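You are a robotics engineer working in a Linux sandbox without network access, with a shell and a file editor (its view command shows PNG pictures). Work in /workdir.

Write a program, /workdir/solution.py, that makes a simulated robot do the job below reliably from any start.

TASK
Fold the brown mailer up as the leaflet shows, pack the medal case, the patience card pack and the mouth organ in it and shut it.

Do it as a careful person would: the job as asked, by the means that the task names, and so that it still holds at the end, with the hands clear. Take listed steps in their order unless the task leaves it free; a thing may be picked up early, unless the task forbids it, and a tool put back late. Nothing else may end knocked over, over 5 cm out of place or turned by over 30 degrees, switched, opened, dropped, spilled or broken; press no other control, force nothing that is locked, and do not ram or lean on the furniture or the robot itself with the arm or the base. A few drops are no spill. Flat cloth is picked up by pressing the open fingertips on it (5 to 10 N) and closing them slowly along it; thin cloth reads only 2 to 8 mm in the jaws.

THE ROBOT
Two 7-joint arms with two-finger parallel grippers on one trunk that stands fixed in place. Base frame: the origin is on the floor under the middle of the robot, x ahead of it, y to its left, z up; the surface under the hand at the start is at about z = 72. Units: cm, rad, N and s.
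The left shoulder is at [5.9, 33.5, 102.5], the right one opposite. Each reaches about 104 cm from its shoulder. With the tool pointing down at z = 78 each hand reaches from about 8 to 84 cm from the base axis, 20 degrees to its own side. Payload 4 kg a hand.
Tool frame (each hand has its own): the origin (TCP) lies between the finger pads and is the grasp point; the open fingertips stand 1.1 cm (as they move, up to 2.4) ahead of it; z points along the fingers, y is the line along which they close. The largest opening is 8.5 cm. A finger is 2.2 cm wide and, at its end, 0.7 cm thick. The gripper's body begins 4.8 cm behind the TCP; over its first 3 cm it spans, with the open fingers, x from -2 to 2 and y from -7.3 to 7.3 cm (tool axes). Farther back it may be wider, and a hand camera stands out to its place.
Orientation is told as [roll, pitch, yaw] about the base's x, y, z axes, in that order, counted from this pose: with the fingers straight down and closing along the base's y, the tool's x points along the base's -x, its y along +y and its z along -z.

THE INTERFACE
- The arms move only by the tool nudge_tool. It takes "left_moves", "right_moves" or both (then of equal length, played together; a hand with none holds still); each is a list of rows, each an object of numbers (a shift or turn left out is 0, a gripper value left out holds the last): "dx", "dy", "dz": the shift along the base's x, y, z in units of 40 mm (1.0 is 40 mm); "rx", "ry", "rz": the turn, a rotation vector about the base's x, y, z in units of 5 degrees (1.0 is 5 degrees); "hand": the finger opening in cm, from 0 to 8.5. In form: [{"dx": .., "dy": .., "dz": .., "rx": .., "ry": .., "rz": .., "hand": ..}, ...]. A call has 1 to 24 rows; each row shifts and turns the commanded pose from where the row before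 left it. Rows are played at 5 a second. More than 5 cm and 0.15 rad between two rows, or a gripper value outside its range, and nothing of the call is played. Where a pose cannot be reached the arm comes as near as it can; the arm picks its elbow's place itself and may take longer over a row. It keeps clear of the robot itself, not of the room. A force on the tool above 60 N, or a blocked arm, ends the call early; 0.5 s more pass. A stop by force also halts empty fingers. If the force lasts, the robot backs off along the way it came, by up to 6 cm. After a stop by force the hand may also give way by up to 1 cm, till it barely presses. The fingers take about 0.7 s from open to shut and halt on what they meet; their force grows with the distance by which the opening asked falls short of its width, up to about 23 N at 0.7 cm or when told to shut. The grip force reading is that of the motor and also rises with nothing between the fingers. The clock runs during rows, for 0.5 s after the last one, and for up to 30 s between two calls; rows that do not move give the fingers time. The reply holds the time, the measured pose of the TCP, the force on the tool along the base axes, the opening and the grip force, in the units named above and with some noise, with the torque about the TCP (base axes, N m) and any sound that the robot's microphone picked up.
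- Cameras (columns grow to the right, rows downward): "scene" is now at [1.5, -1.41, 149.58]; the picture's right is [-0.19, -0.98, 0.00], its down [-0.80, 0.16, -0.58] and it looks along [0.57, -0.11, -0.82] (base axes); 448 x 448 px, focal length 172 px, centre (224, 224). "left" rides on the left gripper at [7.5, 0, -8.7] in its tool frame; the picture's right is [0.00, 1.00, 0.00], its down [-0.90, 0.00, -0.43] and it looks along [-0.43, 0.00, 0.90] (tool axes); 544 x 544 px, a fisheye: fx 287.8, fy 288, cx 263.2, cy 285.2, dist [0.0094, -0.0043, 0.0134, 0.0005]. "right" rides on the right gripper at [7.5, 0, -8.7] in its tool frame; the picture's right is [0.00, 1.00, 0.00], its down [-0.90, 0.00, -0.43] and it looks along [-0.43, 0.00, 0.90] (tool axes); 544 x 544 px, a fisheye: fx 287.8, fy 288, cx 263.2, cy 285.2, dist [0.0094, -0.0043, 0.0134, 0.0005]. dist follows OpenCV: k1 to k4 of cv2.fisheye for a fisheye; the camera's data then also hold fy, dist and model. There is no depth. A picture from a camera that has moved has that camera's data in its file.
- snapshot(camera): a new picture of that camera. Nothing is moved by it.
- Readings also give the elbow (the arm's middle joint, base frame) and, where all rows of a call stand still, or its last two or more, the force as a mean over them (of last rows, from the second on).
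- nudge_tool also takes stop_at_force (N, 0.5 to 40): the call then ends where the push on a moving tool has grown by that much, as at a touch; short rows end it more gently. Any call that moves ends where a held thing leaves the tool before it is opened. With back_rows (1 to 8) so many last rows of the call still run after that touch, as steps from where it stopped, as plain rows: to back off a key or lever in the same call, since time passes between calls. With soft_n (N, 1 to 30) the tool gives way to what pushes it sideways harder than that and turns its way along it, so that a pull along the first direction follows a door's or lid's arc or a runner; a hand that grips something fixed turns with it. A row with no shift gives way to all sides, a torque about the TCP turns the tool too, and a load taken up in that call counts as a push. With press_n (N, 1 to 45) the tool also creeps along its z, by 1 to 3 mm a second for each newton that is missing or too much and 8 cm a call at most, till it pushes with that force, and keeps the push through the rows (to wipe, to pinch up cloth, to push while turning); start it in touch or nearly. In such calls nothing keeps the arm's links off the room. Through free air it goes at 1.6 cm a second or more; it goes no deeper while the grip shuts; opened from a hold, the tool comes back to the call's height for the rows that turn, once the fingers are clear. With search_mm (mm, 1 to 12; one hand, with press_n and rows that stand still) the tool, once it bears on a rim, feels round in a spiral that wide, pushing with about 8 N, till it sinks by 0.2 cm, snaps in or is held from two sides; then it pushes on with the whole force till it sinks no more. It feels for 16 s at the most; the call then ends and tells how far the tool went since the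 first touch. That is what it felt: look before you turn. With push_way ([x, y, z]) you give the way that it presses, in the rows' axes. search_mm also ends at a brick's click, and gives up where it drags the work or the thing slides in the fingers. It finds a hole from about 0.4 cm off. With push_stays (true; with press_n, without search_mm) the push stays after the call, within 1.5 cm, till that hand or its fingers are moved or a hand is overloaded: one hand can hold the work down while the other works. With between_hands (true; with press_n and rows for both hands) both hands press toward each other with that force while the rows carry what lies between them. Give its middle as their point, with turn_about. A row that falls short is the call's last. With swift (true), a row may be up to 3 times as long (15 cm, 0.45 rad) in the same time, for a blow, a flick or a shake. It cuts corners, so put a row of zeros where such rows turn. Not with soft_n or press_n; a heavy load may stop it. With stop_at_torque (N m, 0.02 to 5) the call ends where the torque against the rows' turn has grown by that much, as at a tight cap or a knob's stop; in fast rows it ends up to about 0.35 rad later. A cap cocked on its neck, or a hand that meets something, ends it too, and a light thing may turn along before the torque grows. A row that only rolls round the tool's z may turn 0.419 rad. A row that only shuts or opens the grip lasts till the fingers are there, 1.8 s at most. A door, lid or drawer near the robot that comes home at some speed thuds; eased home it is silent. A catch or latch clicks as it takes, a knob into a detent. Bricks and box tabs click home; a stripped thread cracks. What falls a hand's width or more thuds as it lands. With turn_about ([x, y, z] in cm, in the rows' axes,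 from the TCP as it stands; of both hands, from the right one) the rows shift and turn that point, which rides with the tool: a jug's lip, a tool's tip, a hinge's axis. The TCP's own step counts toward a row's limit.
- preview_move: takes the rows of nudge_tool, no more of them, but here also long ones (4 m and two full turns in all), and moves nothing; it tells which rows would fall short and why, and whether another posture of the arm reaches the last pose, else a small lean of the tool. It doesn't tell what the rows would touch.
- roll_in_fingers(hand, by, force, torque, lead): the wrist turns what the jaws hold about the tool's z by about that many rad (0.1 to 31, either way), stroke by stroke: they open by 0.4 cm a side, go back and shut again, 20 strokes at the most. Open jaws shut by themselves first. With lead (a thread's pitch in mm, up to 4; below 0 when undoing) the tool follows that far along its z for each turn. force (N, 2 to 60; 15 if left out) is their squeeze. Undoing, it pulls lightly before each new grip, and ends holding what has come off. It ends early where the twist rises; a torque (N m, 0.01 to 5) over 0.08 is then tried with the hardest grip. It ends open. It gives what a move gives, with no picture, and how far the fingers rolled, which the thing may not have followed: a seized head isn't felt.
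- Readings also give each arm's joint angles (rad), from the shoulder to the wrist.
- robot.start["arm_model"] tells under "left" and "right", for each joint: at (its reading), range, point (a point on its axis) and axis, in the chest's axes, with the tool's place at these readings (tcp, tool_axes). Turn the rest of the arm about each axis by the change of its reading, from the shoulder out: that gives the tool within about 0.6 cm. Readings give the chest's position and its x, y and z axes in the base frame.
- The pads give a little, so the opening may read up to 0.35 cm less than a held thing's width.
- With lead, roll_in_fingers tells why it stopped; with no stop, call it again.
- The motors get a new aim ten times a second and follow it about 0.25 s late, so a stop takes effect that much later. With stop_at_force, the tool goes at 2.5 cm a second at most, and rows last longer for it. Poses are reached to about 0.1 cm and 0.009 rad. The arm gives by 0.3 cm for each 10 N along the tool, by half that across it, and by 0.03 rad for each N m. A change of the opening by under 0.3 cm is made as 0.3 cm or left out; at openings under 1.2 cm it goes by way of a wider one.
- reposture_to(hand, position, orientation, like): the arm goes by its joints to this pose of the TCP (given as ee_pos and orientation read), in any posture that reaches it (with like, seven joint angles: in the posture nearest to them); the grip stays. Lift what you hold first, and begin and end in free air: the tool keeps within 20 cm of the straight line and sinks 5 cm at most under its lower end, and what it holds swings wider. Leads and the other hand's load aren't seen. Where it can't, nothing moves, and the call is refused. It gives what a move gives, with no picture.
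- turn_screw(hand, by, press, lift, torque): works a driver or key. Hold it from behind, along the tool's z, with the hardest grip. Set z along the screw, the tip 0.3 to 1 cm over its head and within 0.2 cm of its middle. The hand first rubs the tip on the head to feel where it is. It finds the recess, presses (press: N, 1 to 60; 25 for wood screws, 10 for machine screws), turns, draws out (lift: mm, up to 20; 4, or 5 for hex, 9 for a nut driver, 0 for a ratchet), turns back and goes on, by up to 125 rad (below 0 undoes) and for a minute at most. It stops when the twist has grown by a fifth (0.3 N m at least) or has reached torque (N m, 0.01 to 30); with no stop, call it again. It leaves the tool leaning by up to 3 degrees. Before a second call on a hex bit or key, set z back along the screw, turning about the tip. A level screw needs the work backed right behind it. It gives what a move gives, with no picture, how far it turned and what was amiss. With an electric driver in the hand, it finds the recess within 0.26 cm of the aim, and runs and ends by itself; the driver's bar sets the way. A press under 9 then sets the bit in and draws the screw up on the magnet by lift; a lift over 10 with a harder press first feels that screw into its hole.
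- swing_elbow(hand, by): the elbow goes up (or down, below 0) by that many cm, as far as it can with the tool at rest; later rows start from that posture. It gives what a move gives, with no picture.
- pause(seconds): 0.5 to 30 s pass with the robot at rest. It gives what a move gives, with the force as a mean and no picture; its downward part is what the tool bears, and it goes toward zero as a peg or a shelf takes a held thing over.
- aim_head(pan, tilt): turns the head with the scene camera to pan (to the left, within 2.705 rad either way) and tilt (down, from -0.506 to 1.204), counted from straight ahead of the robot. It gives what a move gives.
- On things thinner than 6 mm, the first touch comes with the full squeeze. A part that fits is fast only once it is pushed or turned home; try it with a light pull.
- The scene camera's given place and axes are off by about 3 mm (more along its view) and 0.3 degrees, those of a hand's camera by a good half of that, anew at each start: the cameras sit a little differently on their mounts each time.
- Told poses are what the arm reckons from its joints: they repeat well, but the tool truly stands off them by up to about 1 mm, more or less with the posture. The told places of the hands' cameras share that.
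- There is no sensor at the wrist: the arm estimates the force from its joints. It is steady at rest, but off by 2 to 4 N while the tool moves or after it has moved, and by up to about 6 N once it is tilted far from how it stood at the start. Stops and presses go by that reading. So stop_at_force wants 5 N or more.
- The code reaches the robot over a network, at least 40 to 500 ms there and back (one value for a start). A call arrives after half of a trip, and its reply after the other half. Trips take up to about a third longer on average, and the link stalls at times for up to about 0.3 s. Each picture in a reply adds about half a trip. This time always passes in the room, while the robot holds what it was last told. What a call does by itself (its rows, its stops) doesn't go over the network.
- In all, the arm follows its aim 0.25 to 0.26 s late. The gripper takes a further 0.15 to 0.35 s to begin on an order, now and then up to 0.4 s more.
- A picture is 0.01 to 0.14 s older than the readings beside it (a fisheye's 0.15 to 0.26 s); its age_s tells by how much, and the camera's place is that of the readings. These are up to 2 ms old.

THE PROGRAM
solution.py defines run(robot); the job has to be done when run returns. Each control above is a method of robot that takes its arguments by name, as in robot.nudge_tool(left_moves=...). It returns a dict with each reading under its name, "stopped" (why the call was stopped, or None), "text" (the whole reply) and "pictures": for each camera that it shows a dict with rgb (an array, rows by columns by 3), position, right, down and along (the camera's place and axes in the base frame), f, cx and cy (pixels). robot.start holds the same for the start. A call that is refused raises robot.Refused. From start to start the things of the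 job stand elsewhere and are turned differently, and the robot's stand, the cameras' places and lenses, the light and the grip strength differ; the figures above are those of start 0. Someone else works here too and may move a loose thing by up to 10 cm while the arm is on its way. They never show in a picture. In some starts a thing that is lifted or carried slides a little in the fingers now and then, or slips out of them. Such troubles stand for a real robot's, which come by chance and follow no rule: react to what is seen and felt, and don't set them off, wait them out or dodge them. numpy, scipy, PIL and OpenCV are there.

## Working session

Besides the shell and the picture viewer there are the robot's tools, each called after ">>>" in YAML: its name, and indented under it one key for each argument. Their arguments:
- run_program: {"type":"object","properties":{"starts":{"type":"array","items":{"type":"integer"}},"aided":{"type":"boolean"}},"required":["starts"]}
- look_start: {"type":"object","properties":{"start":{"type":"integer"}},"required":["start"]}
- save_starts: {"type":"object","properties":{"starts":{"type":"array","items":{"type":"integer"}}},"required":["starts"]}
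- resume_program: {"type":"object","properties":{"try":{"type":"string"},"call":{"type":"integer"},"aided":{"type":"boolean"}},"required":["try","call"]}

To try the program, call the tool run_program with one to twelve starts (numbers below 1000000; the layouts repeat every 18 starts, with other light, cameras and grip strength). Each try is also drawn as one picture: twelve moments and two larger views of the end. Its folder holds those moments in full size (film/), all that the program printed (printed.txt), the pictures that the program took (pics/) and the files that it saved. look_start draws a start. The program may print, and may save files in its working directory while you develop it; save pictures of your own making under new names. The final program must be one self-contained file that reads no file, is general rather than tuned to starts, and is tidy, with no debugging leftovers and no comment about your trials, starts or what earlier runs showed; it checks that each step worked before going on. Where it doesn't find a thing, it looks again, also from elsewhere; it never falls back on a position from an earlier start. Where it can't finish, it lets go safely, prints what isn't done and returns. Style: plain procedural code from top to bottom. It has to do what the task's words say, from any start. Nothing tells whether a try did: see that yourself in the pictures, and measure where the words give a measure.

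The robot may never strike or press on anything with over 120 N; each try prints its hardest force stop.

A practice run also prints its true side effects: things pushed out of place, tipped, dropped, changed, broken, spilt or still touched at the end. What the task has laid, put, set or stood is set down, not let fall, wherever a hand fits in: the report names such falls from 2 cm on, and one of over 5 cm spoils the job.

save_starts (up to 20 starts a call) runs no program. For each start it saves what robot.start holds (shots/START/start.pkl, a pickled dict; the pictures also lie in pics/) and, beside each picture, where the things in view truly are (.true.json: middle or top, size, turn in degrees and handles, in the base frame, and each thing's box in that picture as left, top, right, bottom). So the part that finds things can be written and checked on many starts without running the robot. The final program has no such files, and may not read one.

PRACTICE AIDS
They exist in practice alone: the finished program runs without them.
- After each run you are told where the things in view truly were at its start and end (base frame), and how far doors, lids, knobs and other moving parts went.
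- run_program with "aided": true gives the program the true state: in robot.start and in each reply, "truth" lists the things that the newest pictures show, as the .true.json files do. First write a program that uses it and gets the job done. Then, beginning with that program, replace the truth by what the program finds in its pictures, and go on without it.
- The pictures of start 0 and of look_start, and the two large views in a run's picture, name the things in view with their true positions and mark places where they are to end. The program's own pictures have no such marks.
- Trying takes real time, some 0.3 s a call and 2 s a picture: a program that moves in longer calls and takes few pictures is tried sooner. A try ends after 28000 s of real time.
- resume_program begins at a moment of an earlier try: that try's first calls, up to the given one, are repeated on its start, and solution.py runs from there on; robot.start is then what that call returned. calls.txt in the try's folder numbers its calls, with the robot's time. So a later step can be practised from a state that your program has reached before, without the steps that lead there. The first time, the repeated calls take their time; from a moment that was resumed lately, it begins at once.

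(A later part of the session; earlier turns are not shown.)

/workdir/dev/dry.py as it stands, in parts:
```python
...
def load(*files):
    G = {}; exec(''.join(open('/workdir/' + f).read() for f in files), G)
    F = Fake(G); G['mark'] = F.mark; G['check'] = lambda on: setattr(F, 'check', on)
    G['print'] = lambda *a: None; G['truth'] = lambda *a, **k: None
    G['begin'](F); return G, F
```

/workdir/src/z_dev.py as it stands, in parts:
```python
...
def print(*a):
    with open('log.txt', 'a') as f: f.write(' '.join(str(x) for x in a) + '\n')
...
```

>>> run_program:
  starts: [14,16,10,9]
  aided: true

```text
start 14: the program ran to its end; ended at 57 s after 27 calls; force stops 1, the hardest at 60 N; side effects: post box left side is still touched; picture: runs/041_start14/film.png
truly, at the start (base frame, cm): brown mailer middle [56.9, 26.2, 72.1], turned -122.0 degrees; medal case middle [73.8, -26.5, 74.0], turned -91.0 degrees; brown mailer inside top [57.2, 26.0, 72.3], turned -122.0 degrees; patience card pack middle [64.0, -26.5, 74.0], turned -105.0 degrees; mouth organ middle [54.5, -25.1, 74.1], turned -89.0 degrees; brown mailer front wall middle [48.9, 31.3, 72.1], turned to 0.0 degrees (shut 90.0, open 0.0); brown mailer left front ear middle [55.5, 41.5, 72.1], turned to -0.0 degrees (shut 90.0, open 0.0); brown mailer left outer wall middle [64.2, 37.6, 72.1], turned to -0.0 degrees (shut 90.0, open 0.0); brown mailer back wall middle [65.0, 21.1, 72.1], turned to -0.0 degrees (shut 90.0, open 0.0); yellow job board middle [64.0, -26.0, 72.6], turned -95.0 degrees; brown mailer right front ear middle [42.4, 21.0, 72.1], turned to -0.0 degrees (shut 90.0, open 0.0); brown mailer left wall top middle [66.3, 40.9, 72.1], turned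 to 0.0 degrees (shut 90.0, open 0.0); brown mailer right outer wall middle [49.7, 14.8, 72.1], turned to -0.0 degrees (shut 90.0, open 0.0); brown mailer left back ear middle [71.4, 31.4, 72.1], turned to 0.0 degrees (shut 90.0, open 0.0); brown mailer right back ear middle [58.3, 10.9, 72.1], turned to 0.0 degrees (shut 90.0, open 0.0); brown mailer left inner wall middle [68.4, 44.2, 72.1], turned to 0.0 degrees (shut 90.0, open 0.0)
truly, at the end (base frame, cm): brown mailer middle [57.4, 27.1, 72.2], turned 45.0 degrees; medal case middle [73.8, -26.5, 74.0], turned -91.0 degrees; brown mailer inside top [57.1, 27.4, 72.3], turned 45.0 degrees; patience card pack middle [64.0, -26.5, 74.0], turned -105.0 degrees; mouth organ middle [54.5, -25.1, 74.1], turned -89.0 degrees; brown mailer left wall top middle [45.0, 14.8, 72.2], turned to 0.8 degrees (shut 90.0, open 0.0); brown mailer left outer wall middle [47.8, 17.6, 72.1], turned to -0.0 degrees (shut 90.0, open 0.0); brown mailer left inner wall middle [42.2, 12.1, 72.2], turned to 0.4 degrees (shut 90.0, open 0.0); brown mailer left front ear middle [53.5, 13.9, 75.6], turned to -8.6 degrees (shut 90.0, open 0.0); brown mailer tuck flap middle [37.7, 47.0, 72.2], turned to 0.0 degrees (shut 90.0, open 0.0); brown mailer left back ear middle [42.1, 25.3, 72.2], turned to 0.2 degrees (shut 90.0, open 0.0); brown mailer lid middle [44.1, 40.6, 72.2], turned to -0.0 degrees (shut 90.0, open 0.0); brown mailer left lid wing middle [35.9, 32.5, 72.2], turned to 0.1 degrees (shut 90.0, open 0.0); brown mailer front wall middle [61.8, 22.7, 75.8], turned to 84.1 degrees (shut 90.0, open 0.0); brown mailer back wall middle [50.7, 33.9, 72.2], turned to 0.0 degrees (shut 90.0, open 0.0); brown mailer right lid wing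 middle [52.2, 48.6, 72.2], turned to 0.2 degrees (shut 90.0, open 0.0)
truly, parts that move: brown mailer front wall turns from 90 (shut) to 0 (open) degrees: 0 at the start, 0 to 145 on the way, 84.1 at the end; brown mailer left front ear turns from 90 (shut) to 0 (open) degrees: -0 at the start, -23 to -0 on the way, -8.6 at the end; brown mailer left outer wall turns from 90 (shut) to 0 (open) degrees: -0 at the start, -0 to 0.2 on the way, -0 at the end; brown mailer back wall turns from 90 (shut) to 0 (open) degrees: -0 at the start, -0 to 0.1 on the way, 0 at the end; brown mailer right front ear turns from 90 (shut) to 0 (open) degrees: -0 at the start, -23 to -0 on the way, -8.6 at the end; brown mailer left wall top turns from 90 (shut) to 0 (open) degrees: 0 at the start, 0 to 0.8 on the way, 0.8 at the end; brown mailer right outer wall turns from 90 (shut) to 0 (open) degrees: -0 at the start, -0 to 0.1 on the way, -0 at the end; brown mailer left back ear turns from 90 (shut) to 0 (open) degrees: 0 at the start, 0 to 0.2 on the way, 0.2 at the end

start 16: the program ran to its end; ended at 363 s after 188 calls; force stops 0; side effects: order board was pushed out of place; picture: runs/041_start16/film.png
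truly, at the start (base frame, cm): brown mailer middle [62.6, 30.6, 72.1], turned -43.0 degrees; medal case middle [74.5, -9.0, 74.0], turned -104.0 degrees; brown mailer inside top [62.8, 30.9, 72.3], turned -43.0 degrees; patience card pack middle [64.9, -6.8, 74.0], turned -118.0 degrees; mouth organ middle [56.0, -3.3, 74.1], turned -102.0 degrees; yellow job board middle [65.1, -6.3, 72.6], turned -108.0 degrees; brown mailer left front ear middle [47.3, 32.1, 72.1], turned to -0.0 degrees (shut 90.0, open 0.0); brown mailer front wall middle [56.0, 23.7, 72.1], turned to 0.0 degrees (shut 90.0, open 0.0); brown mailer left outer wall middle [52.8, 39.9, 72.1], turned to -0.0 degrees (shut 90.0, open 0.0); brown mailer left wall top middle [49.9, 42.6, 72.1], turned to 0.0 degrees (shut 90.0, open 0.0); brown mailer left inner wall middle [47.0, 45.3, 72.1], turned to 0.0 degrees (shut 90.0, open 0.0); brown mailer right front ear middle [64.9, 15.4, 72.1], turned to -0.0 degrees (shut 90.0, open 0.0); brown mailer left back ear middle [60.2, 45.8, 72.1], turned to 0.0 degrees (shut 90.0, open 0.0); brown mailer back wall middle [69.1, 37.5, 72.1], turned to -0.0 degrees (shut 90.0, open 0.0); brown mailer right outer wall middle [72.4, 21.3, 72.1], turned to -0.0 degrees (shut 90.0, open 0.0); brown mailer right wall top middle [75.3, 18.5, 72.1], turned to 0.0 degrees (shut 90.0, open 0.0)
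truly, at the end (base frame, cm): brown mailer middle [49.4, 21.0, 72.1], turned -89.0 degrees; medal case middle [77.0, -15.2, 74.0], turned -94.0 degrees; brown mailer inside top [49.8, 21.0, 72.3], turned -89.0 degrees; patience card pack middle [67.3, -14.8, 74.0], turned -108.0 degrees; mouth organ middle [58.1, -12.9, 74.1], turned -92.0 degrees; brown mailer left lid wing middle [58.8, 32.6, 84.5], turned to 0.0 degrees (shut 90.0, open 0.0); brown mailer left inner wall middle [49.2, 33.6, 80.9], turned to 69.3 degrees (shut 90.0, open 0.0); brown mailer lid middle [59.1, 21.2, 84.5], turned to 17.0 degrees (shut 90.0, open 0.0); brown mailer tuck flap middle [60.4, 21.2, 93.4], turned to -2.0 degrees (shut 90.0, open 0.0); brown mailer left back ear middle [54.2, 31.0, 76.4], turned to 81.3 degrees (shut 90.0, open 0.0); brown mailer left wall top middle [49.1, 35.8, 77.9], turned to 14.6 degrees (shut 90.0, open 0.0); brown mailer left outer wall middle [49.2, 33.2, 74.9], turned to 48.2 degrees (shut 90.0, open 0.0); brown mailer left front ear middle [45.7, 30.6, 75.8], turned to 84.5 degrees (shut 90.0, open 0.0); brown mailer back wall middle [56.8, 21.1, 75.5], turned to 65.6 degrees (shut 90.0, open 0.0); yellow job board middle [67.4, -14.3, 72.6], turned -98.0 degrees; brown mailer front wall middle [43.3, 20.8, 75.8], turned to 85.8 degrees (shut 90.0, open 0.0)
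truly, parts that move: brown mailer left front ear turns from 90 (shut) to 0 (open) degrees: -0 at the start, -26.1 to 146.4 on the way, 84.5 at the end; brown mailer front wall turns from 90 (shut) to 0 (open) degrees: 0 at the start, 0 to 146.1 on the way, 85.8 at the end; brown mailer left outer wall turns from 90 (shut) to 0 (open) degrees: -0 at the start, -0.1 to 90.3 on the way, 48.2 at the end; brown mailer left wall top turns from 90 (shut) to 0 (open) degrees: 0 at the start, -0.1 to 38.3 on the way, 14.6 at the end; brown mailer left inner wall turns from 90 (shut) to 0 (open) degrees: 0 at the start, -0.3 to 125 on the way, 69.3 at the end; brown mailer right front ear turns from 90 (shut) to 0 (open) degrees: -0 at the start, -26.1 to 148.6 on the way, 71 at the end; brown mailer left back ear turns from 90 (shut) to 0 (open) degrees: 0 at the start, -0.4 to 142.6 on the way, 81.3 at the end; brown mailer back wall turns from 90 (shut) to 0 (open) degrees: -0 at the start, -0 to 134.4 on the way, 65.6 at the end

start 10: the program ran to its end; ended at 57 s after 27 calls; force stops 0; side effects: none; picture: runs/041_start10/film.png
truly, at the start (base frame, cm): brown mailer middle [57.8, 9.6, 72.1], turned -71.0 degrees; medal case middle [61.2, -31.9, 74.0], turned 115.0 degrees; brown mailer inside top [58.2, 9.7, 72.3], turned -71.0 degrees; patience card pack middle [70.0, -27.6, 74.0], turned 101.0 degrees; mouth organ middle [79.1, -24.7, 74.1], turned 117.0 degrees; brown mailer left outer wall middle [53.5, 22.3, 72.1], turned to -0.0 degrees (shut 90.0, open 0.0); yellow job board middle [70.2, -28.1, 72.6], turned 111.0 degrees; brown mailer left front ear middle [45.0, 18.0, 72.1], turned to -0.0 degrees (shut 90.0, open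 0.0); brown mailer front wall middle [48.8, 6.5, 72.1], turned to 0.0 degrees (shut 90.0, open 0.0); brown mailer left wall top middle [52.2, 26.1, 72.1], turned to 0.0 degrees (shut 90.0, open 0.0); brown mailer left back ear middle [62.8, 24.1, 72.1], turned to 0.0 degrees (shut 90.0, open 0.0); brown mailer back wall middle [66.9, 12.6, 72.1], turned to -0.0 degrees (shut 90.0, open 0.0); brown mailer left inner wall middle [50.9, 29.8, 72.1], turned to 0.0 degrees (shut 90.0, open 0.0); brown mailer right front ear middle [52.9, -5.0, 72.1], turned to -0.0 degrees (shut 90.0, open 0.0); brown mailer right outer wall middle [62.2, -3.2, 72.1], turned to -0.0 degrees (shut 90.0, open 0.0); brown mailer right inner wall middle [64.8, -10.7, 72.1], turned to 0.0 degrees (shut 90.0, open 0.0)
truly, at the end (base frame, cm): brown mailer middle [48.2, 28.7, 72.2], turned -86.0 degrees; medal case middle [61.2, -31.9, 74.0], turned 115.0 degrees; brown mailer inside top [48.6, 28.8, 72.3], turned -86.0 degrees; patience card pack middle [70.0, -27.6, 74.0], turned 101.0 degrees; mouth organ middle [79.1, -24.7, 74.1], turned 117.0 degrees; brown mailer front wall middle [38.7, 28.1, 72.1], turned to 0.0 degrees (shut 90.0, open 0.0); brown mailer right front ear middle [39.6, 16.0, 72.2], turned to 0.0 degrees (shut 90.0, open 0.0); brown mailer left front ear middle [38.0, 40.2, 72.2], turned to 0.0 degrees (shut 90.0, open 0.0); brown mailer right outer wall middle [49.1, 15.3, 72.2], turned to 0.0 degrees (shut 90.0, open 0.0); brown mailer left outer wall middle [47.3, 42.2, 72.2], turned to -0.0 degrees (shut 90.0, open 0.0); brown mailer back wall middle [57.7, 29.4, 72.2], turned to 0.0 degrees (shut 90.0, open 0.0); brown mailer right wall top middle [49.4, 11.3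, 72.2], turned to 0.0 degrees (shut 90.0, open 0.0); brown mailer left wall top middle [47.0, 46.2, 72.2], turned to 0.0 degrees (shut 90.0, open 0.0); brown mailer right back ear middle [58.4, 17.3, 72.2], turned to 0.0 degrees (shut 90.0, open 0.0); brown mailer left back ear middle [56.7, 41.5, 72.2], turned to 0.0 degrees (shut 90.0, open 0.0); brown mailer right inner wall middle [49.7, 7.4, 72.2], turned to 0.0 degrees (shut 90.0, open 0.0)
truly, parts that move: brown mailer left outer wall turns from 90 (shut) to 0 (open) degrees: -0 at the start, -0 to -0 on the way, -0 at the end; brown mailer left front ear turns from 90 (shut) to 0 (open) degrees: -0 at the start, -0 to -0 on the way, 0 at the end; brown mailer front wall turns from 90 (shut) to 0 (open) degrees: 0 at the start, 0 to 0 on the way, 0 at the end; brown mailer left wall top turns from 90 (shut) to 0 (open) degrees: 0 at the start, 0 to 0 on the way, 0 at the end; brown mailer left back ear turns from 90 (shut) to 0 (open) degrees: 0 at the start, 0 to 0 on the way, 0 at the end; brown mailer back wall turns from 90 (shut) to 0 (open) degrees: -0 at the start, -0 to -0 on the way, 0 at the end; brown mailer left inner wall turns from 90 (shut) to 0 (open) degrees: 0 at the start, 0 to 0 on the way, 0 at the end; brown mailer right front ear turns from 90 (shut) to 0 (open) degrees: -0 at the start, -0 to -0 on the way, 0 at the end

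start 9: the program ran to its end; ended at 59 s after 27 calls; force stops 1, the hardest at 60 N; side effects: post box left side is still touched; picture: runs/041_start9/film.png
truly, at the start (base frame, cm): brown mailer middle [56.6, 16.0, 72.1], turned -105.0 degrees; medal case middle [61.2, -18.1, 74.0], turned 77.0 degrees; brown mailer inside top [57.0, 15.9, 72.3], turned -105.0 degrees; patience card pack middle [70.9, -20.2, 74.0], turned 63.0 degrees; mouth organ middle [79.8, -23.5, 74.1], turned 79.0 degrees; brown mailer front wall middle [47.4, 18.4, 72.1], turned to 0.0 degrees (shut 90.0, open 0.0); brown mailer left front ear middle [50.6, 30.1, 72.1], turned to -0.0 degrees (shut 90.0, open 0.0); brown mailer left outer wall middle [60.0, 29.0, 72.1], turned to -0.0 degrees (shut 90.0, open 0.0); brown mailer left wall top middle [61.1, 32.9, 72.1], turned to 0.0 degrees (shut 90.0, open 0.0); brown mailer right front ear middle [44.4, 6.6, 72.1], turned to -0.0 degrees (shut 90.0, open 0.0); brown mailer left inner wall middle [62.1, 36.7, 72.1], turned to 0.0 degrees (shut 90.0, open 0.0); brown mailer back wall middle [65.8, 13.5, 72.1], turned to -0.0 degrees (shut 90.0, open 0.0); brown mailer right inner wall middle [51.1, -4.7, 72.1], turned to 0.0 degrees (shut 90.0, open 0.0); brown mailer left back ear middle [68.8, 25.3, 72.1], turned to 0.0 degrees (shut 90.0, open 0.0); brown mailer right outer wall middle [53.1, 2.9, 72.1], turned to -0.0 degrees (shut 90.0, open 0.0); yellow job board middle [70.7, -20.7, 72.6], turned 73.0 degrees
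truly, at the end (base frame, cm): brown mailer middle [57.6, 27.0, 72.1], turned 45.0 degrees; brown mailer inside top [57.3, 27.3, 72.3], turned 45.0 degrees; patience card pack middle [70.9, -20.2, 74.0], turned 63.0 degrees; mouth organ middle [79.8, -23.5, 74.1], turned 79.0 degrees; brown mailer left wall top middle [45.2, 14.7, 72.2], turned to 1.0 degrees (shut 90.0, open 0.0); brown mailer left outer wall middle [48.0, 17.5, 72.1], turned to -0.0 degrees (shut 90.0, open 0.0); brown mailer left inner wall middle [42.4, 12.0, 72.2], turned to -0.1 degrees (shut 90.0, open 0.0); brown mailer left front ear middle [53.7, 13.8, 75.6], turned to -12.1 degrees (shut 90.0, open 0.0); brown mailer tuck flap middle [37.9, 46.9, 72.2], turned to 0.1 degrees (shut 90.0, open 0.0); brown mailer left back ear middle [42.4, 25.2, 72.2], turned to 0.3 degrees (shut 90.0, open 0.0); brown mailer lid middle [44.3, 40.5, 72.2], turned to -0.0 degrees (shut 90.0, open 0.0); brown mailer left lid wing middle [36.2, 32.5, 72.2], turned to 0.1 degrees (shut 90.0, open 0.0); brown mailer front wall middle [61.9, 22.6, 75.8], turned to 85.7 degrees (shut 90.0, open 0.0); brown mailer back wall middle [50.9, 33.8, 72.2], turned to 0.0 degrees (shut 90.0, open 0.0); brown mailer right lid wing middle [52.4, 48.5, 72.2], turned to 0.2 degrees (shut 90.0, open 0.0); brown mailer right front ear middle [70.9, 30.7, 75.6], turned to -12.1 degrees (shut 90.0, open 0.0)
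truly, parts that move: brown mailer front wall turns from 90 (shut) to 0 (open) degrees: 0 at the start, 0 to 147.3 on the way, 85.7 at the end; brown mailer left front ear turns from 90 (shut) to 0 (open) degrees: -0 at the start, -28 to -0 on the way, -12.1 at the end; brown mailer left outer wall turns from 90 (shut) to 0 (open) degrees: -0 at the start, -0 to 0.3 on the way, -0 at the end; brown mailer left wall top turns from 90 (shut) to 0 (open) degrees: 0 at the start, 0 to 1 on the way, 1 at the end; brown mailer right front ear turns from 90 (shut) to 0 (open) degrees: -0 at the start, -28 to -0 on the way, -12.1 at the end; brown mailer left inner wall turns from 90 (shut) to 0 (open) degrees: 0 at the start, -0.1 to 0 on the way, -0.1 at the end; brown mailer back wall turns from 90 (shut) to 0 (open) degrees: -0 at the start, -0 to 0.1 on the way, 0 at the end; brown mailer right inner wall turns from 90 (shut) to 0 (open) degrees: 0 at the start, 0 to 0 on the way, -0 at the end
```

```bash
cd /workdir; ./lg 4
```

```text
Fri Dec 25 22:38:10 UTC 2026
runs/041_start10 27 56.9 s nudge_tool
[57.8  9.6 19. ] ['stopped', 'text', 'time', 'left_ee_pos', 'left_orientation', 'left_force', 'left_ft_torque', 'left_finger_gap', 'left_finger_force', 'left_joint angles', 'left_elbow', 'right_ee_pos', 'right_orientation', 'right_force', 'right_ft_t
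  [shove] t=5 [57.8, 9.6, 19.0] tilt 0 guess off 0.0,0.0,0  
  [shove] t=15 [49.8, 27.8, 1.0] tilt 0 guess off 0.0,-0.2,1  
  [shove] t=17 [49.8, 27.8, 1.0] tilt 0 guess off 0.0,0.0,0  
  [shove] t=25 [48.2, 28.7, 4.0] tilt 0 guess off 0.1,0.1,0  
NOTE fold_front_wall 271 ["right hand out of reach, approached as far as the arm can: row 5 (row 5: the arm would meet the robot's body; short by 0.6 cm and 0.035 rad)"]
  [fold_front_wall] t=53 [48.2, 28.7, 4.0] tilt 0 guess off 0.0,0.0,0  F=0
front wall FAILED t=53 |l e[0,0,0] F[1,-1,-3] g6.0 |r e[0,0,0] F[0,-1,0] g0
Traceback (most recent call last):
  File "solution.py", line 664, in run
    try: main(robot)
         ~~~~^^^^^^^
  File "solution.py", line 668, in main
    fold_box(); pack(); shut(); wait(2); look(); record('end', ['scene'])
    ~~~~~~~~^^
  File "solution.py", line 411, in fold_box
    take_front_wall(270)
    ~~~~~~~~~~~~~~~^^^^^
  File "solution.py", line 291, in take_front_wall
    raise Stuck('the front wall is not between the fingers')
<run_path>.Stuck: the front wall is not between the fingers

runs/041_start14 27 56.9 s nudge_tool
[ 56.9  26.2 -32. ] ['stopped', 'text', 'time', 'left_ee_pos', 'left_orientation', 'left_force', 'left_ft_torque', 'left_finger_gap', 'left_finger_force', 'left_joint angles', 'left_elbow', 'right_ee_pos', 'right_orientation', 'right_force', 'right_f
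  [shove] t=3 [56.9, 26.2, -32.0] tilt 0 guess off 0.0,0.0,0  
  [shove] t=17 [48.5, 38.7, 11.0] tilt 0 guess off -0.3,-1.5,3  
BIG fold_front_wall 271 t=21 |l e[-0.2,1.2,-30.2] F[-6,-3,28] g6.4 |r e[-20.1,64.4,-26.0] F[0,0,1] g0
NOTE fold_front_wall 275 ['stopped in row 3 (left hand): the held thing left the tool; the commanded pose is now the measured one']
  [fold_front_wall] t=40 [48.8, 38.7, 10.0] tilt 0 guess off -0.3,0.1,1  F=84 feL=-9 feR=-9
front wall ok t=40 |l e[0,0,0] F[0,-1,1] g6.0 |r e[0,0,0] F[1,0,-1] g0
  [fold_box] t=51 [57.4, 27.1, 135.0] tilt 0 guess off -0.1,0,0  
NOTE fold_back_wall 319 ['stopped in row 1 (right hand): the force on the tool passed its limit at 60 N (the readings are from after the stop); the commanded pose is now the me']
       ~~~~^^^^^^^
  File "solution.py", line 668, in main
    fold_box(); pack(); shut(); wait(2); look(); record('end', ['scene'])
    ~~~~~~~~^^
  File "solution.py", line 415, in fold_box
    check(fold_back_wall(), 'back wall')
          ~~~~~~~~~~~~~~^^
  File "solution.py", line 319, in fold_back_wall
    move(right=[hold])
    ~~~~^^^^^^^^^^^^^^
  File "solution.py", line 155, in move
    raise Stuck(stopped)
<run_path>.Stuck: stopped in row 1 (right hand): the force on the tool passed its limit at 60 N (the readings are from after the stop); the commanded pose is now the measured one

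runs/041_start16 188 362.9 s nudge_tool
[62.6 30.6 47. ] ['stopped', 'text', 'time', 'left_ee_pos', 'left_orientation', 'left_force', 'left_ft_torque', 'left_finger_gap', 'left_finger_force', 'left_joint angles', 'left_elbow', 'right_ee_pos', 'right_orientation', 'right_force', 'right_ft_t
  [shove] t=6 [62.6, 30.6, 47.0] tilt 0 guess off 0.0,0.0,0  
  [shove] t=20 [48.1, 37.6, 10.0] tilt 0 guess off 0.4,0.1,-1  
NOTE fold_front_wall 275 ['stopped in row 3 (left hand): the held thing left the tool; the commanded pose is now the measured one']
  [fold_front_wall] t=47 [48.4, 37.7, 10.0] tilt 0 guess off -0.3,0,0  feL=-11 F=85 feR=-11
front wall ok t=47 |l e[0,0,0] F[0,0,-1] g6.0 |r e[0,0,0] F[0,0,0] g0
  [fold_box] t=61 [57.5, 27.1, 135.0] tilt 0 guess off -0.1,0.1,0  
NOTE fold_back_wall 323 ['stopped in row 3 (right hand): the held thing left the tool; the commanded pose is now the measured one']
  [fold_back_wall] t=88 [57.7, 27.2, 135.0] tilt 0 guess off 0.1,0.2,0  B=73
back wall ok t=88 |l e[0,0,0] F[-1,0,0] g5.6 |r e[0,0,0] F[0,0,0] g5.9
  [fold_ear] t=108 [57.8, 27.1, 135.0] tilt 0 guess off 0.1,0,0  feL=84 F=90 B=68
ear ok     t=108 |l e[0,0,0] F[2,0,0] g0.3 |r e[0,0,0] F[2,0,-2] g0
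  [fold_ear] t=122 [57.8, 27.1, 135.0] tilt 0 guess off 0.0,0.0,0  beL=81 B=65
ear ok     t=122 |l e[0,0,0] F[1,0,0] g0.3 |r e[0,0,0] F[2,1,0] g0
  [fold_box] t=131 [54.4, 28.0, 312.0] tilt 0 guess off 0.1,0.1,0  B=63
  [fold_ear] t=148 [54.4, 28.0, 312.0] tilt 0 guess off 0.0,0.0,0  feR=86
ear ok     t=148 |l e[0,0,0] F[0,-1,4] g0.3 |r e[0,0,0] F[0,1,0] g0
  [fold_ear] t=161 [54.4, 28.0, 312.0] tilt 0 guess off 0.0,0.0,0  B=57 beR=83 wR=25
ear ok     t=161 |l e[0,0,0] F[0,0,3] g0.3 |r e[0,0,0] F[0,0,-1] g0
  [fold_box] t=172 [54.2, 28.3, 312.0] tilt 0 guess off 0.4,-0.1,0  F=86 B=88
NOTE roll_side_wall 381 ["right hand out of reach, approached as far as the arm can: row 5 (row 5: the arm would meet the robot's body; short by 0.9 cm and 0.0 rad)"]
BIG lock_side_wall 394 t=186 |l e[0.2,0.2,0] F[3,1,0] g0.3 |r e[-1.8,-1.2,2.8] F[-5,-4,31] g0.6
side wall FAILED t=196 |l e[0.1,0,0.3] F[1,0,4] g0.3 |r e[-1.8,-1.7,0.8] F[-1,0,1] g0
  [fold_box] t=196 [55.3, 28.8, 313.0] tilt 3 guess off -0.4,-1.1,-1  feR=69 B=76 oR=3 L=22 T=-8
  [fold_box] t=208 [55.1, 28.7, 312.0] tilt 0 guess off 0.1,0.2,1  F=82 B=76 L=19 T=-2
  [fold_box] t=221 [54.0, 28.1, 135.0] tilt 0 guess off -0.1,0.1,0  F=90 B=67 oR=0 L=17
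BIG lock_side_wall 394 t=241 |l e[-0.1,-0.2,0] F[-2,-2,-1] g0.3 |r e[0.4,0.7,2.8] F[-2,-5,37] g4.1
BIG lock_side_wall 396 t=242 |l e[-0.1,-0.2,0] F[-2,-2,-1] g0.3 |r e[0.6,0.8,3.5] F[-2,-5,37] g4.1
NOTE lock_side_wall 397 ['stopped in row 3 (right hand): the held thing left the tool; the commanded pose is now the measured one']
NOTE lock_side_wall 400 ['stopped in row 3 (right hand): the held thing left the tool; the commanded pose is now the measured one']
side wall FAILED t=252 |l e[0.1,-0.4,1.1] F[-1,-1,2] g0.3 |r e[0,0,-0.1] F[1,1,-2] g0
  [fold_box] t=252 [53.2, 26.9, 136.0] tilt 12 guess off 0.3,-1.4,-1  oL=51 tL=14 iL=70 oR=11
  [fold_box] t=268 [49.4, 21.0, 1.0] tilt 0 guess off -0.4,-1.0,-1  F=86 B=66 oR=0
   medal case [77.0, -15.2, 74.0] -94.0 0
NOTE pick 477 ['right hand out of reach, approached as far as the arm can: row 6 (row 6: joint 7 at its end (1 is at the shoulder); short by 0.5 cm and 0.035 rad)']
   medal case [77.0, -15.2, 74.0] -94.0 0
pick FAILED t=284 |l e[0.2,0,0.1] F[1,0,-1] g4.0 |r e[-8.7,-1.6,8.8] F[2,1,-1] g0
NOTE pick 475 ['right hand out of reach, approached as far as the arm can: row 3 (row 3: joint 7 at its end (1 is at the shoulder); short by 1.2 cm and 0.0 rad)']
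   medal case [77.0, -15.2, 74.0] -94.0 0
NOTE pick 477 ['right hand out of reach, approached as far as the arm can: row 1 (row 1: joint 7 at its end (1 is at the shoulder); short by 2.0 cm and 0.14 rad)']
   medal case [77.0, -15.2, 74.0] -94.0 0
pick FAILED t=293 |l e[0.2,0,0.1] F[0,0,-1] g4.0 |r e[-8.8,-1.7,10.7] F[0,0,-1] g0
NOTE pick 475 ['right hand out of reach, approached as far as the arm can: row 3 (row 3: joint 7 at its end (1 is at the shoulder); short by 2.2 cm and 0.0 rad)']
   medal case [77.0, -15.2, 74.0] -94.0 0
NOTE pick 477 ['right hand out of reach, approached as far as the arm can: row 1 (row 1: joint 7 at its end (1 is at the shoulder); short by 2.0 cm and 0.14 rad)']
   medal case [77.0, -15.2, 74.0] -94.0 0
pick FAILED t=302 |l e[0.2,0,0.1] F[0,-1,-1] g4.0 |r e[-8.8,-1.8,11.5] F[1,0,-1] g0
NOTE pick 475 ['right hand out of reach, approached as far as the arm can: row 3 (row 3: joint 7 at its end (1 is at the shoulder); short by 2.2 cm and 0.0 rad)']
   patience card pack [67.3, -14.8, 74.0] -108.0 0
NOTE pick 477 ['right hand out of reach, approached as far as the arm can: row 1 (row 1: joint 7 at its end (1 is at the shoulder); short by 1.9 cm and 0.14 rad)']
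   patience card pack [67.3, -14.8, 74.0] -108.0 0
pick FAILED t=310 |l e[0.2,0,0.1] F[2,-1,-1] g4.0 |r e[0.8,-2.3,12.4] F[1,0,-1] g0
NOTE pick 475 ['right hand out of reach, approached as far as the arm can: row 3 (row 3: joint 7 at its end (1 is at the shoulder); short by 2.2 cm and 0.0 rad)']
   patience card pack [67.3, -14.8, 74.0] -108.0 0
NOTE pick 477 ['right hand out of reach, approached as far as the arm can: row 1 (row 1: joint 7 at its end (1 is at the shoulder); short by 1.9 cm and 0.14 rad)']
   patience card pack [67.3, -14.8, 74.0] -108.0 0
pick FAILED t=318 |l e[0.2,0,0.1] F[1,-1,-1] g4.0 |r e[0.8,-2.5,13.1] F[1,0,1] g0
NOTE pick 475 ['right hand out of reach, approached as far as the arm can: row 3 (row 3: joint 7 at its end (1 is at the shoulder); short by 2.3 cm and 0.0 rad)']
   patience card pack [67.3, -14.8, 74.0] -108.0 0
NOTE pick 477 ['right hand out of reach, approached as far as the arm can: row 1 (row 1: joint 7 at its end (1 is at the shoulder); short by 1.9 cm and 0.14 rad)']
   patience card pack [67.3, -14.8, 74.0] -108.0 0
pick FAILED t=327 |l e[0.2,0,0.1] F[2,-1,-1] g4.0 |r e[0.8,-2.6,13.8] F[1,0,1] g0
NOTE pick 475 ['right hand out of reach, approached as far as the arm can: row 3 (row 3: joint 7 at its end (1 is at the shoulder); short by 2.3 cm and 0.0 rad)']
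   mouth organ [58.1, -12.9, 74.1] -92.0 0
NOTE pick 477 ['right hand out of reach, approached as far as the arm can: row 1 (row 1: joint 7 at its end (1 is at the shoulder); short by 1.3 cm and 0.122 rad)']
   mouth organ [58.1, -12.9, 74.1] -92.0 0
pick FAILED t=336 |l e[0.2,0,0.1] F[1,-1,0] g4.0 |r e[9.7,-4.6,14.3] F[2,0,-1] g0
NOTE pick 475 ['right hand out of reach, approached as far as the arm can: row 3 (row 3: joint 7 at its end (1 is at the shoulder); short by 2.3 cm and 0.0 rad)']
   mouth organ [58.1, -12.9, 74.1] -92.0 0
NOTE pick 477 ['right hand out of reach, approached as far as the arm can: row 1 (row 1: joint 7 at its end (1 is at the shoulder); short by 1.3 cm and 0.122 rad)']
   mouth organ [58.1, -12.9, 74.1] -92.0 0
pick FAILED t=345 |l e[0.2,0,0.1] F[1,0,-1] g4.0 |r e[9.6,-4.7,14.8] F[2,1,-1] g0
NOTE pick 475 ['right hand out of reach, approached as far as the arm can: row 3 (row 3: joint 7 at its end (1 is at the shoulder); short by 2.3 cm and 0.0 rad)']
   mouth organ [58.1, -12.9, 74.1] -92.0 0
NOTE pick 477 ['right hand out of reach, approached as far as the arm can: row 1 (row 1: joint 7 at its end (1 is at the shoulder); short by 1.3 cm and 0.122 rad)']
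   mouth organ [58.1, -12.9, 74.1] -92.0 0
pick FAILED t=353 |l e[0.2,0,0.1] F[0,0,0] g4.0 |r e[9.5,-5.0,15.3] F[1,0,-1] g0
Traceback (most recent call last):
  File "solution.py", line 664, in run
    try: main(robot)
         ~~~~^^^^^^^
  File "solution.py", line 668, in main
    fold_box(); pack(); shut(); wait(2); look(); record('end', ['scene'])
                        ~~~~^^
  File "solution.py", line 595, in shut
    take_lid()
    ~~~~~~~~^^
  File "solution.py", line 530, in take_lid
    raise Stuck('the lid is not between the fingers')
<run_path>.Stuck: the lid is not between the fingers

runs/041_start9 27 58.6 s nudge_tool
[ 56.6  16.  -15. ] ['stopped', 'text', 'time', 'left_ee_pos', 'left_orientation', 'left_force', 'left_ft_torque', 'left_finger_gap', 'left_finger_force', 'left_joint angles', 'left_elbow', 'right_ee_pos', 'right_orientation', 'right_force', 'right_f
  [shove] t=4 [56.6, 16.0, -15.0] tilt 0 guess off 0.0,0.0,0  
  [shove] t=16 [48.2, 23.9, 19.0] tilt 0 guess off -0.1,-0.8,2  
NOTE fold_front_wall 275 ['stopped in row 3 (left hand): the held thing left the tool; the commanded pose is now the measured one']
  [fold_front_wall] t=42 [48.4, 24.1, 18.0] tilt 0 guess off -0.3,-0.1,1  F=86 feL=-12 feR=-12
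front wall ok t=42 |l e[0,0,0] F[-1,-1,-2] g5.9 |r e[0,0,0] F[0,2,0] g0
  [fold_box] t=52 [57.6, 27.0, 135.0] tilt 0 guess off 0.1,0.1,0  
NOTE fold_back_wall 319 ['stopped in row 1 (right hand): the force on the tool passed its limit at 60 N (the readings are from after the stop); the commanded pose is now the me']
       ~~~~^^^^^^^
  File "solution.py", line 668, in main
    fold_box(); pack(); shut(); wait(2); look(); record('end', ['scene'])
    ~~~~~~~~^^
  File "solution.py", line 415, in fold_box
    check(fold_back_wall(), 'back wall')
          ~~~~~~~~~~~~~~^^
  File "solution.py", line 319, in fold_back_wall
    move(right=[hold])
    ~~~~^^^^^^^^^^^^^^
  File "solution.py", line 155, in move
    raise Stuck(stopped)
<run_path>.Stuck: stopped in row 1 (right hand): the force on the tool passed its limit at 60 N (the readings are from after the stop); the commanded pose is now the measured one
```

```bash
cd /workdir; sed -n 14,22p runs/041_start10/calls.txt | cut -c1-200; head -c 600 runs/041_start10/printed.txt; grep -h "^held" runs/0*/log.txt | sed 's/ j\[[^]]*\]//g' | cut -c1-120 | tail -8; python3 - <<'E'
import json
for l in open('/workdir/runs/041_start16/looks.jsonl'):
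    d=json.loads(l); print(d['tag'],round(d['time']),d['things']['mouth organ']['centre'],end=' | ')
E
python3 - <<'E'
import pickle
s=pickle.load(open('/workdir/shots/10/start.pkl','rb')); print(s['text'][:1500]); print(s['arm_model']['right'])
E
```

```text
14 25.0 s nudge_tool
15 25.1 s snapshot
16 25.4 s snapshot
17 32.2 s nudge_tool
18 35.4 s nudge_tool
19 40.9 s nudge_tool
20 42.5 s nudge_tool
21 47.1 s pause
22 49.2 s nudge_tool
held           t=99 | l err [0.22 0.02 0.89] 0.5d F [-2.7, 1.1, 16.0] g 0.0 | r err [ 0.12 -0.25  0.17] 0.3d F [-2.3, -6
held           t=168 | l err [0.25 0.   0.88] 0.5d F [-1.7, 0.8, 15.9] g 0.0 | r err [ 0.11 -0.22  0.18] 0.3d F [-0.3, -
held           t=176 | l err [0.25 0.   0.88] 0.5d F [-1.7, 0.7, 15.7] g 0.0 | r err [ 0.14 -0.2   0.19] 0.2d F [-2.5, -
held         t=16 |l e[-0.1,-0.1,1.1] 0d F[-7,-1,23] g6.5 |r e[-0.1,0.0,0.2] 0d F[-2,3,-5] g0.0
held         t=46 |l e[-0.0,-0.1,0.2] 1d F[-1,3,0] g0.0 |r e[0.1,0.2,1.1] 1d F[-5,-1,12] g6.3
held         t=16 |l e[-0.1,-0.0,1.0] 0d F[-7,0,25] g6.5 |r e[-0.1,-0.0,0.1] 0d F[-1,4,-6] g0.0
held         t=16 |l e[-0.0,-0.1,1.0] 0d F[-8,-1,26] g6.5 |r e[0.0,0.0,0.1] 0d F[-2,4,-6] g0.0
held         t=50 |l e[-0.1,0.0,0.0] 0d F[-3,2,1] g0.0 |r e[0.1,0.1,1.1] 1d F[-5,-2,14] g6.0
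shove 6 [56.0, -3.3, 74.1] | shove 20 [56.0, -3.3, 74.1] | fold_front_wall 47 [56.0, -3.3, 74.1] | fold_box 61 [56.0, -3.3, 74.1] | fold_back_wall 88 [56.0, -3.3, 74.1] | fold_ear 108 [56.0, -3.3, 74.1] | fold_ear 122 [56.0, -3.3, 74.1] | fold_box 131 [56.0, -3.3, 74.1] | fold_ear 148 [56.0, -3.3, 74.1] | fold_ear 161 [56.0, -3.3, 74.1] | fold_box 172 [56.0, -3.3, 74.1] | fold_box 196 [56.0, -3.3, 74.1] | fold_box 208 [56.0, -3.3, 74.1] | fold_box 221 [64.1, -2.8, 74.1] | fold_box 252 [64.1, -2.8, 74.1] | fold_box 268 [58.1, -12.9, 74.1] | medal case 276 [58.1, -12.9, 74.1] | medal case 279 [58.1, -12.9, 74.1] | medal case 286 [58.1, -12.9, 74.1] | medal case 288 [58.1, -12.9, 74.1] | medal case 295 [58.1, -12.9, 74.1] | medal case 296 [58.1, -12.9, 74.1] | patience card pack 303 [58.1, -12.9, 74.1] | patience card pack 305 [58.1, -12.9, 74.1] | patience card pack 312 [58.1, -12.9, 74.1] | patience card pack 313 [58.1, -12.9, 74.1] | patience card pack 320 [58.1, -12.9, 74.1] | patience card pack 322 [58.1, -12.9, 74.1] | mouth organ 329 [58.1, -12.9, 74.1] | mouth organ 331 [58.1, -12.9, 74.1] | mouth organ 338 [58.1, -12.9, 74.1] | mouth organ 339 [58.1, -12.9, 74.1] | mouth organ 347 [58.1, -12.9, 74.1] | mouth organ 348 [58.1, -12.9, 74.1] | time: 0.0
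left_ee_pos: [52.26, 14.84, 103.04]
left_orientation: [0.0, 0.0, 0.0]
left_force: [0.0, 0.0, 0.0]
left_ft_torque: [0.0, 0.0, 0.0]
left_finger_gap: 8.52
left_finger_force: 0.0
left_joint angles: [-0.038, 0.564, -0.73, 1.283, 0.368, 1.428, 2.478]
left_elbow: [28.12, 34.49, 138.32]
right_ee_pos: [51.3, -36.08, 96.98]
right_orientation: [0.0, -0.002, 0.0]
right_force: [0.0, 0.0, 0.0]
right_ft_torque: [0.0, 0.0, 0.0]
right_finger_gap: 8.52
right_finger_force: 0.1
right_joint angles: [0.686, 0.677, 1.293, 1.618, -0.665, 1.36, -2.445]
right_elbow: [27.38, -16.8, 134.9]
chest position: [-0.01, -0.01, 102.5]
chest axes: [[1.0, -0.0004, 0.0], [0.0004, 1.0, 0.0], [0.0, 0.0, 1.0]]
head pan, tilt: [-0.045, 0.883]
{'at': [0.68557, 0.67771, 1.29311, 1.61827, -0.66497, 1.35926, -2.44556], 'range': [[-3.05433, 3.05433], [-2.19911, 2.19911], [-3.05433, 3.05433], [0.03491, 2.53073], [-3.05433, 3.05433], [-2.04204, 2.04204], [-3.05433, 3.05433]], 'point': [[6.0, -33.0, -12.84], [6.34, -33.42, 0.0], [16.95, -25.56, 16.39], [27.42, -16.77, 32.39], [43.32, -29.41, 27.66], [51.28, -36.04, 25.45], [51.32, -36.03, 8.71]], 'axis': [[0.0, 0.0, 1.0], [-0.6332, 0.774, 0.0], [-0.4853, -0.397, -0.779], [0.4063, 0.6865, -0.603], [-0.7503, 0.6273, 0.2086], [0.6415, 0.7671, 0.0007], [-0.0015, 0.0004, 1.0]], 'slides': [False, False, False, False, False, False, False], 'tcp': [51.34, -36.04, -5.5], 'tool_axes': [[-1.0, 0.0004, -0.0015], [0.0004, 1.0, -0.0004], [0.0015, -0.0004, -1.0]]}
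```

View /workdir/runs/041_start10/film.png

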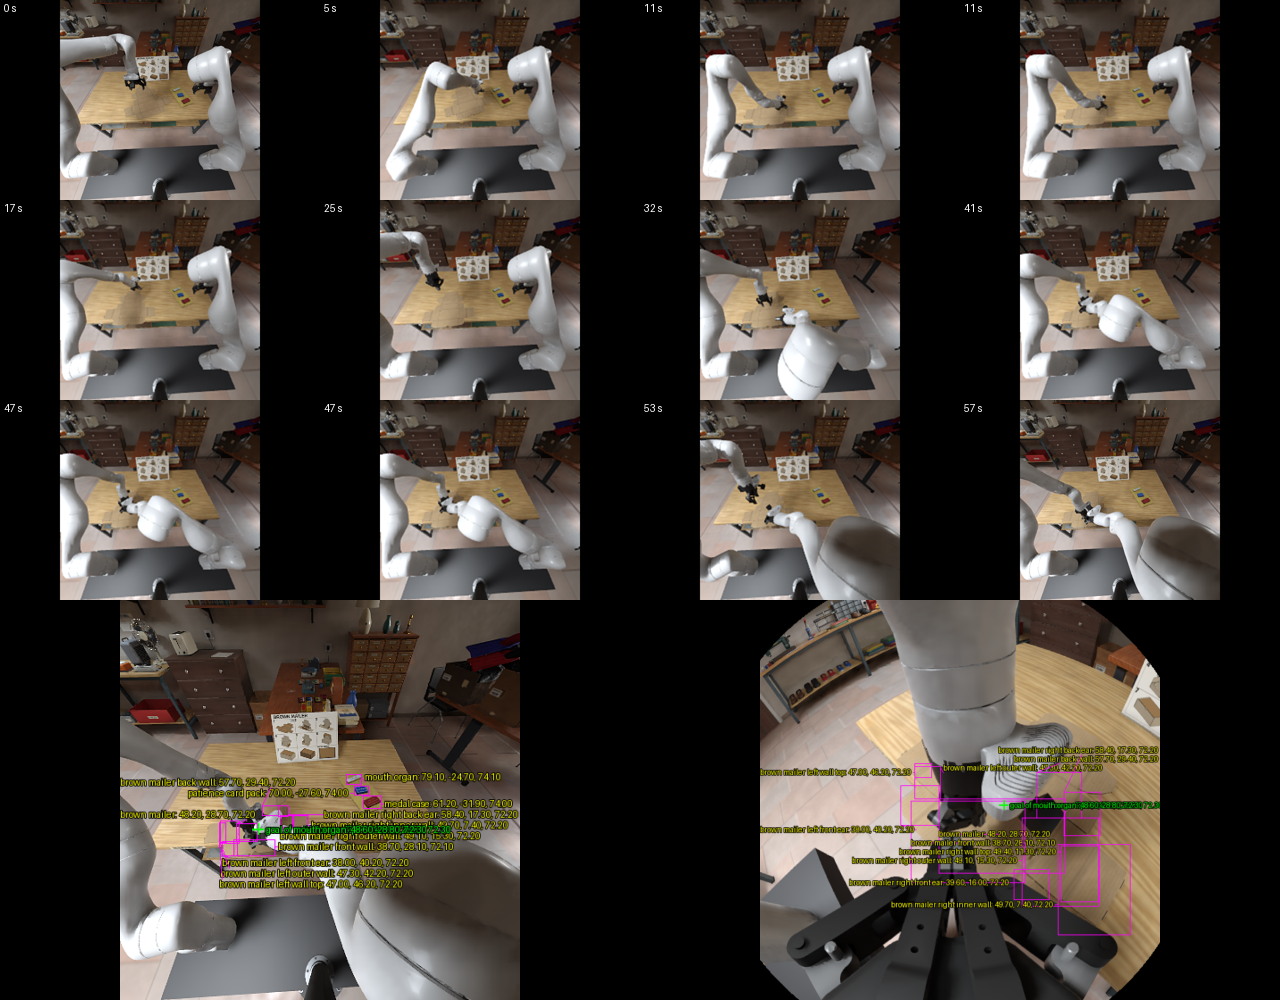

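```bash
cd /workdir; python3 - <<'E'
import pickle,numpy as np
for n in range(18):
    s=pickle.load(open(f'/workdir/shots/{n}/start.pkl','rb'))
    print(n,*[f"{np.round(s[h+'_ee_pos']).astype(int).tolist()} el{np.round(s[h+'_elbow']).astype(int).tolist()} {np.round(s[h+'_joint angles'],1).tolist()}".replace(', ',',') for h in('left','right')])
E
grep -h " j\[" runs/032*/log.txt runs/031*/log.txt runs/030*/log.txt | sed 's/e\[[^]]*\] [0-9]*d //g; s/F\[[^]]*\]//g' | head -20
```

```text
0 [50,21,97] el[25,36,140] [-0.1,0.5,-0.6,1.6,0.3,1.2,2.6] [55,-30,96] el[31,-49,133] [-0.5,0.8,-1.2,1.4,0.7,1.4,2.5]
1 [50,22,100] el[25,40,139] [-0.3,0.5,-0.9,1.5,0.4,1.3,2.5] [52,-25,99] el[27,-43,137] [-0.4,0.6,-1.0,1.5,0.5,1.3,2.5]
2 [51,18,99] el[26,35,139] [-0.1,0.5,-0.6,1.5,0.3,1.3,2.6] [52,-31,98] el[26,-46,137] [-0.5,0.6,-1.0,1.5,0.5,1.3,2.6]
3 [49,23,103] el[22,36,142] [-0.1,0.4,-0.5,1.5,0.2,1.3,2.7] [53,-13,102] el[29,-33,138] [0.0,0.6,-0.7,1.2,0.4,1.4,2.5]
4 [52,16,102] el[28,36,138] [-0.1,0.6,-0.8,1.3,0.4,1.4,2.5] [50,-21,99] el[26,-39,139] [-0.3,0.5,-0.9,1.5,0.4,1.3,2.5]
5 [51,18,102] el[27,37,139] [-0.1,0.5,-0.8,1.4,0.4,1.4,2.5] [50,-22,100] el[26,-41,139] [-0.3,0.5,-0.9,1.5,0.4,1.3,2.5]
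6 [52,17,98] el[28,35,138] [-0.1,0.6,-0.7,1.4,0.3,1.3,2.5] [56,-29,98] el[30,-47,134] [-0.5,0.7,-1.1,1.4,0.7,1.4,2.5]
7 [54,39,99] el[29,20,135] [0.5,0.7,1.2,1.5,-0.6,1.4,-2.5] [46,-6,102] el[23,-26,141] [0.4,0.4,-0.3,1.4,0.1,1.3,2.4]
8 [52,15,97] el[28,32,138] [0.1,0.6,-0.5,1.4,0.3,1.2,2.5] [49,-23,98] el[25,-40,139] [-0.3,0.5,-0.8,1.6,0.4,1.2,2.5]
9 [49,23,104] el[22,37,141] [-0.2,0.4,-0.6,1.5,0.2,1.4,2.7] [49,-24,104] el[26,-46,137] [-0.5,0.6,-1.3,1.5,0.6,1.5,2.4]
10 [52,15,103] el[28,34,138] [-0.0,0.6,-0.7,1.3,0.4,1.4,2.5] [51,-36,97] el[27,-17,135] [0.7,0.7,1.3,1.6,-0.7,1.4,-2.4]
11 [49,23,102] el[25,42,139] [-0.4,0.5,-1.0,1.5,0.5,1.4,2.5] [50,-22,100] el[26,-42,138] [-0.4,0.6,-1.0,1.5,0.5,1.3,2.5]
12 [52,28,102] el[26,45,138] [-0.5,0.6,-1.0,1.4,0.5,1.4,2.6] [53,-14,98] el[29,-33,138] [0.0,0.6,-0.6,1.4,0.3,1.3,2.5]
13 [50,22,104] el[22,35,141] [-0.1,0.4,-0.5,1.5,0.2,1.3,2.7] [52,-16,102] el[27,-35,139] [-0.1,0.5,-0.7,1.3,0.3,1.4,2.5]
14 [55,30,96] el[29,44,136] [-0.4,0.7,-0.9,1.4,0.5,1.3,2.6] [53,-28,98] el[27,-45,137] [-0.5,0.6,-1.0,1.5,0.5,1.3,2.6]
15 [53,26,100] el[28,42,137] [-0.4,0.6,-0.9,1.4,0.5,1.3,2.6] [52,-16,103] el[27,-34,139] [-0.0,0.5,-0.6,1.3,0.3,1.4,2.5]
16 [47,28,102] el[22,46,139] [-0.6,0.5,-1.2,1.6,0.5,1.4,2.5] [54,-9,97] el[31,-30,136] [0.2,0.7,-0.6,1.3,0.4,1.3,2.4]
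17 [50,22,104] el[23,38,141] [-0.2,0.4,-0.7,1.4,0.3,1.4,2.6] [50,-22,101] el[25,-40,140] [-0.3,0.5,-0.9,1.5,0.4,1.3,2.6]
lifted       t=189 |l  g0.3 j[0.0,0.9,-0.1,1.3,-0.0,1.0,-0.9] |r  g6.0 j[0.5,1.0,-0.7,2.1,-0.5,-0.9,-0.8]
roll         t=192 |l  g0.3 j[0.0,0.9,-0.1,1.3,-0.0,1.0,-0.9] |r  g6.1 j[0.6,1.0,-0.7,1.4,-2.0,-0.7,0.6]
roll         t=194 |l  g0.3 j[0.0,0.9,-0.1,1.3,-0.0,1.0,-0.9] |r  g6.1 j[0.6,1.3,-0.8,0.8,-2.3,-1.3,1.1]
held         t=16 |l  g6.5 j[0.3,0.9,0.3,1.7,-0.4,0.7,-0.1] |r  g0.0 j[1.6,1.1,0.2,1.9,-0.7,-0.8,-0.1]
front 140    t=23 |l  g6.2 j[0.3,0.9,0.4,1.7,-0.4,0.7,-0.1] |r  g0.0 j[1.4,1.1,0.3,1.5,-0.7,-0.4,0.1]
held         t=50 |l  g0.0 j[-2.0,1.4,-0.9,2.2,0.5,0.5,1.8] |r  g6.0 j[1.0,1.0,0.1,2.0,-0.1,-0.7,-0.1]
back 140     t=55 |l  g0.0 j[-0.6,0.9,-0.9,2.0,-0.1,-0.1,1.0] |r  g6.1 j[1.0,1.0,0.1,2.0,-0.1,-0.7,-0.1]
lifted       t=145 |l  g0.3 j[-0.1,0.8,-0.3,1.0,0.0,1.5,-0.9] |r  g6.1 j[1.3,0.9,0.4,2.0,-0.1,-0.6,1.2]
roll         t=147 |l  g0.3 j[-0.1,0.8,-0.3,1.0,0.0,1.5,-0.9] |r  g6.1 j[1.0,0.9,0.1,1.3,0.0,0.5,1.3]
roll         t=149 |l  g0.3 j[-0.1,0.8,-0.3,1.0,0.0,1.5,-0.9] |r  g6.1 j[0.9,1.2,0.0,0.8,-0.0,1.2,1.4]
lifted       t=186 |l  g0.3 j[-0.0,0.9,-0.2,1.3,0.0,1.1,-0.9] |r  g6.0 j[0.5,1.0,-0.7,2.0,-0.6,-0.9,-0.8]
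roll         t=189 |l  g0.3 j[-0.0,0.9,-0.2,1.3,0.0,1.1,-0.9] |r  g6.1 j[0.6,1.0,-0.7,1.3,-2.0,-0.7,0.7]
roll         t=191 |l  g0.3 j[-0.0,0.9,-0.2,1.3,0.0,1.0,-0.9] |r  g6.3 j[0.7,1.3,-0.9,0.8,-2.3,-1.3,1.1]
short        t=197 |l  g0.3 j[-0.0,0.9,-0.2,1.3,0.0,1.1,-0.9] |r  g4.5 j[0.7,1.3,-0.9,0.7,-2.3,-1.3,1.1]
```

```bash
cd /workdir; cat > dev/looks.py <<'E'
import sys,json,glob,cv2,numpy as np
def loadpic(p):
    c=json.load(open(p[:-4]+'.json')); c={k:(np.array(v) if isinstance(v,list) else v) for k,v in c.items()}; c['rgb']=cv2.imread(p)[:,:,::-1].copy(); return c
def looks(run):
    d=sorted(glob.glob('/workdir/runs/'+run+'*'))[-1]; L=[json.loads(l) for l in open(d+'/looks.jsonl')]
    files=[f for f in sorted(glob.glob(d+'/pics/*.png')) if not f.split('/')[-1].startswith('000')]
    need=sum(len(l['cams']) for l in L); files=files[-need:] if len(files)>need else files; i=0
    for l in L:
        l['files']=files[i:i+len(l['cams'])]; i+=len(l['cams'])
        assert all(c in f for c,f in zip(l['cams'],l['files'])),(l['cams'],l['files'])
    return L
def sheet(ims,out='/workdir/pics/s.png',w=4,size=380):
    ims=[cv2.resize(i,(size,size),interpolation=cv2.INTER_AREA) for i in ims]
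    while len(ims)%w: ims.append(ims[0]*0)
    cv2.imwrite(out,np.vstack([np.hstack(ims[i:i+w]) for i in range(0,len(ims),w)]))
if __name__=='__main__':
    L=looks(sys.argv[1]); ims=[]
    for k in map(int,sys.argv[2:]):
        for f in L[k]['files']:
            im=cv2.imread(f); cv2.putText(im,f"{k} {L[k]['tag']} {f.split('_')[-1][0]}",(5,25),0,0.9,(0,255,255),2); ims.append(im)
    sheet(ims)
E
ls runs/041_start16/pics | wc -l; ls runs/041_start16/pics | head -8; python3 dev/looks.py 041_start16 0 1 2 3 4 5 6 7
```

```text
106
000_left.json
000_left.png
000_right.json
000_right.png
000_scene.json
000_scene.png
003_left.json
003_left.png
```

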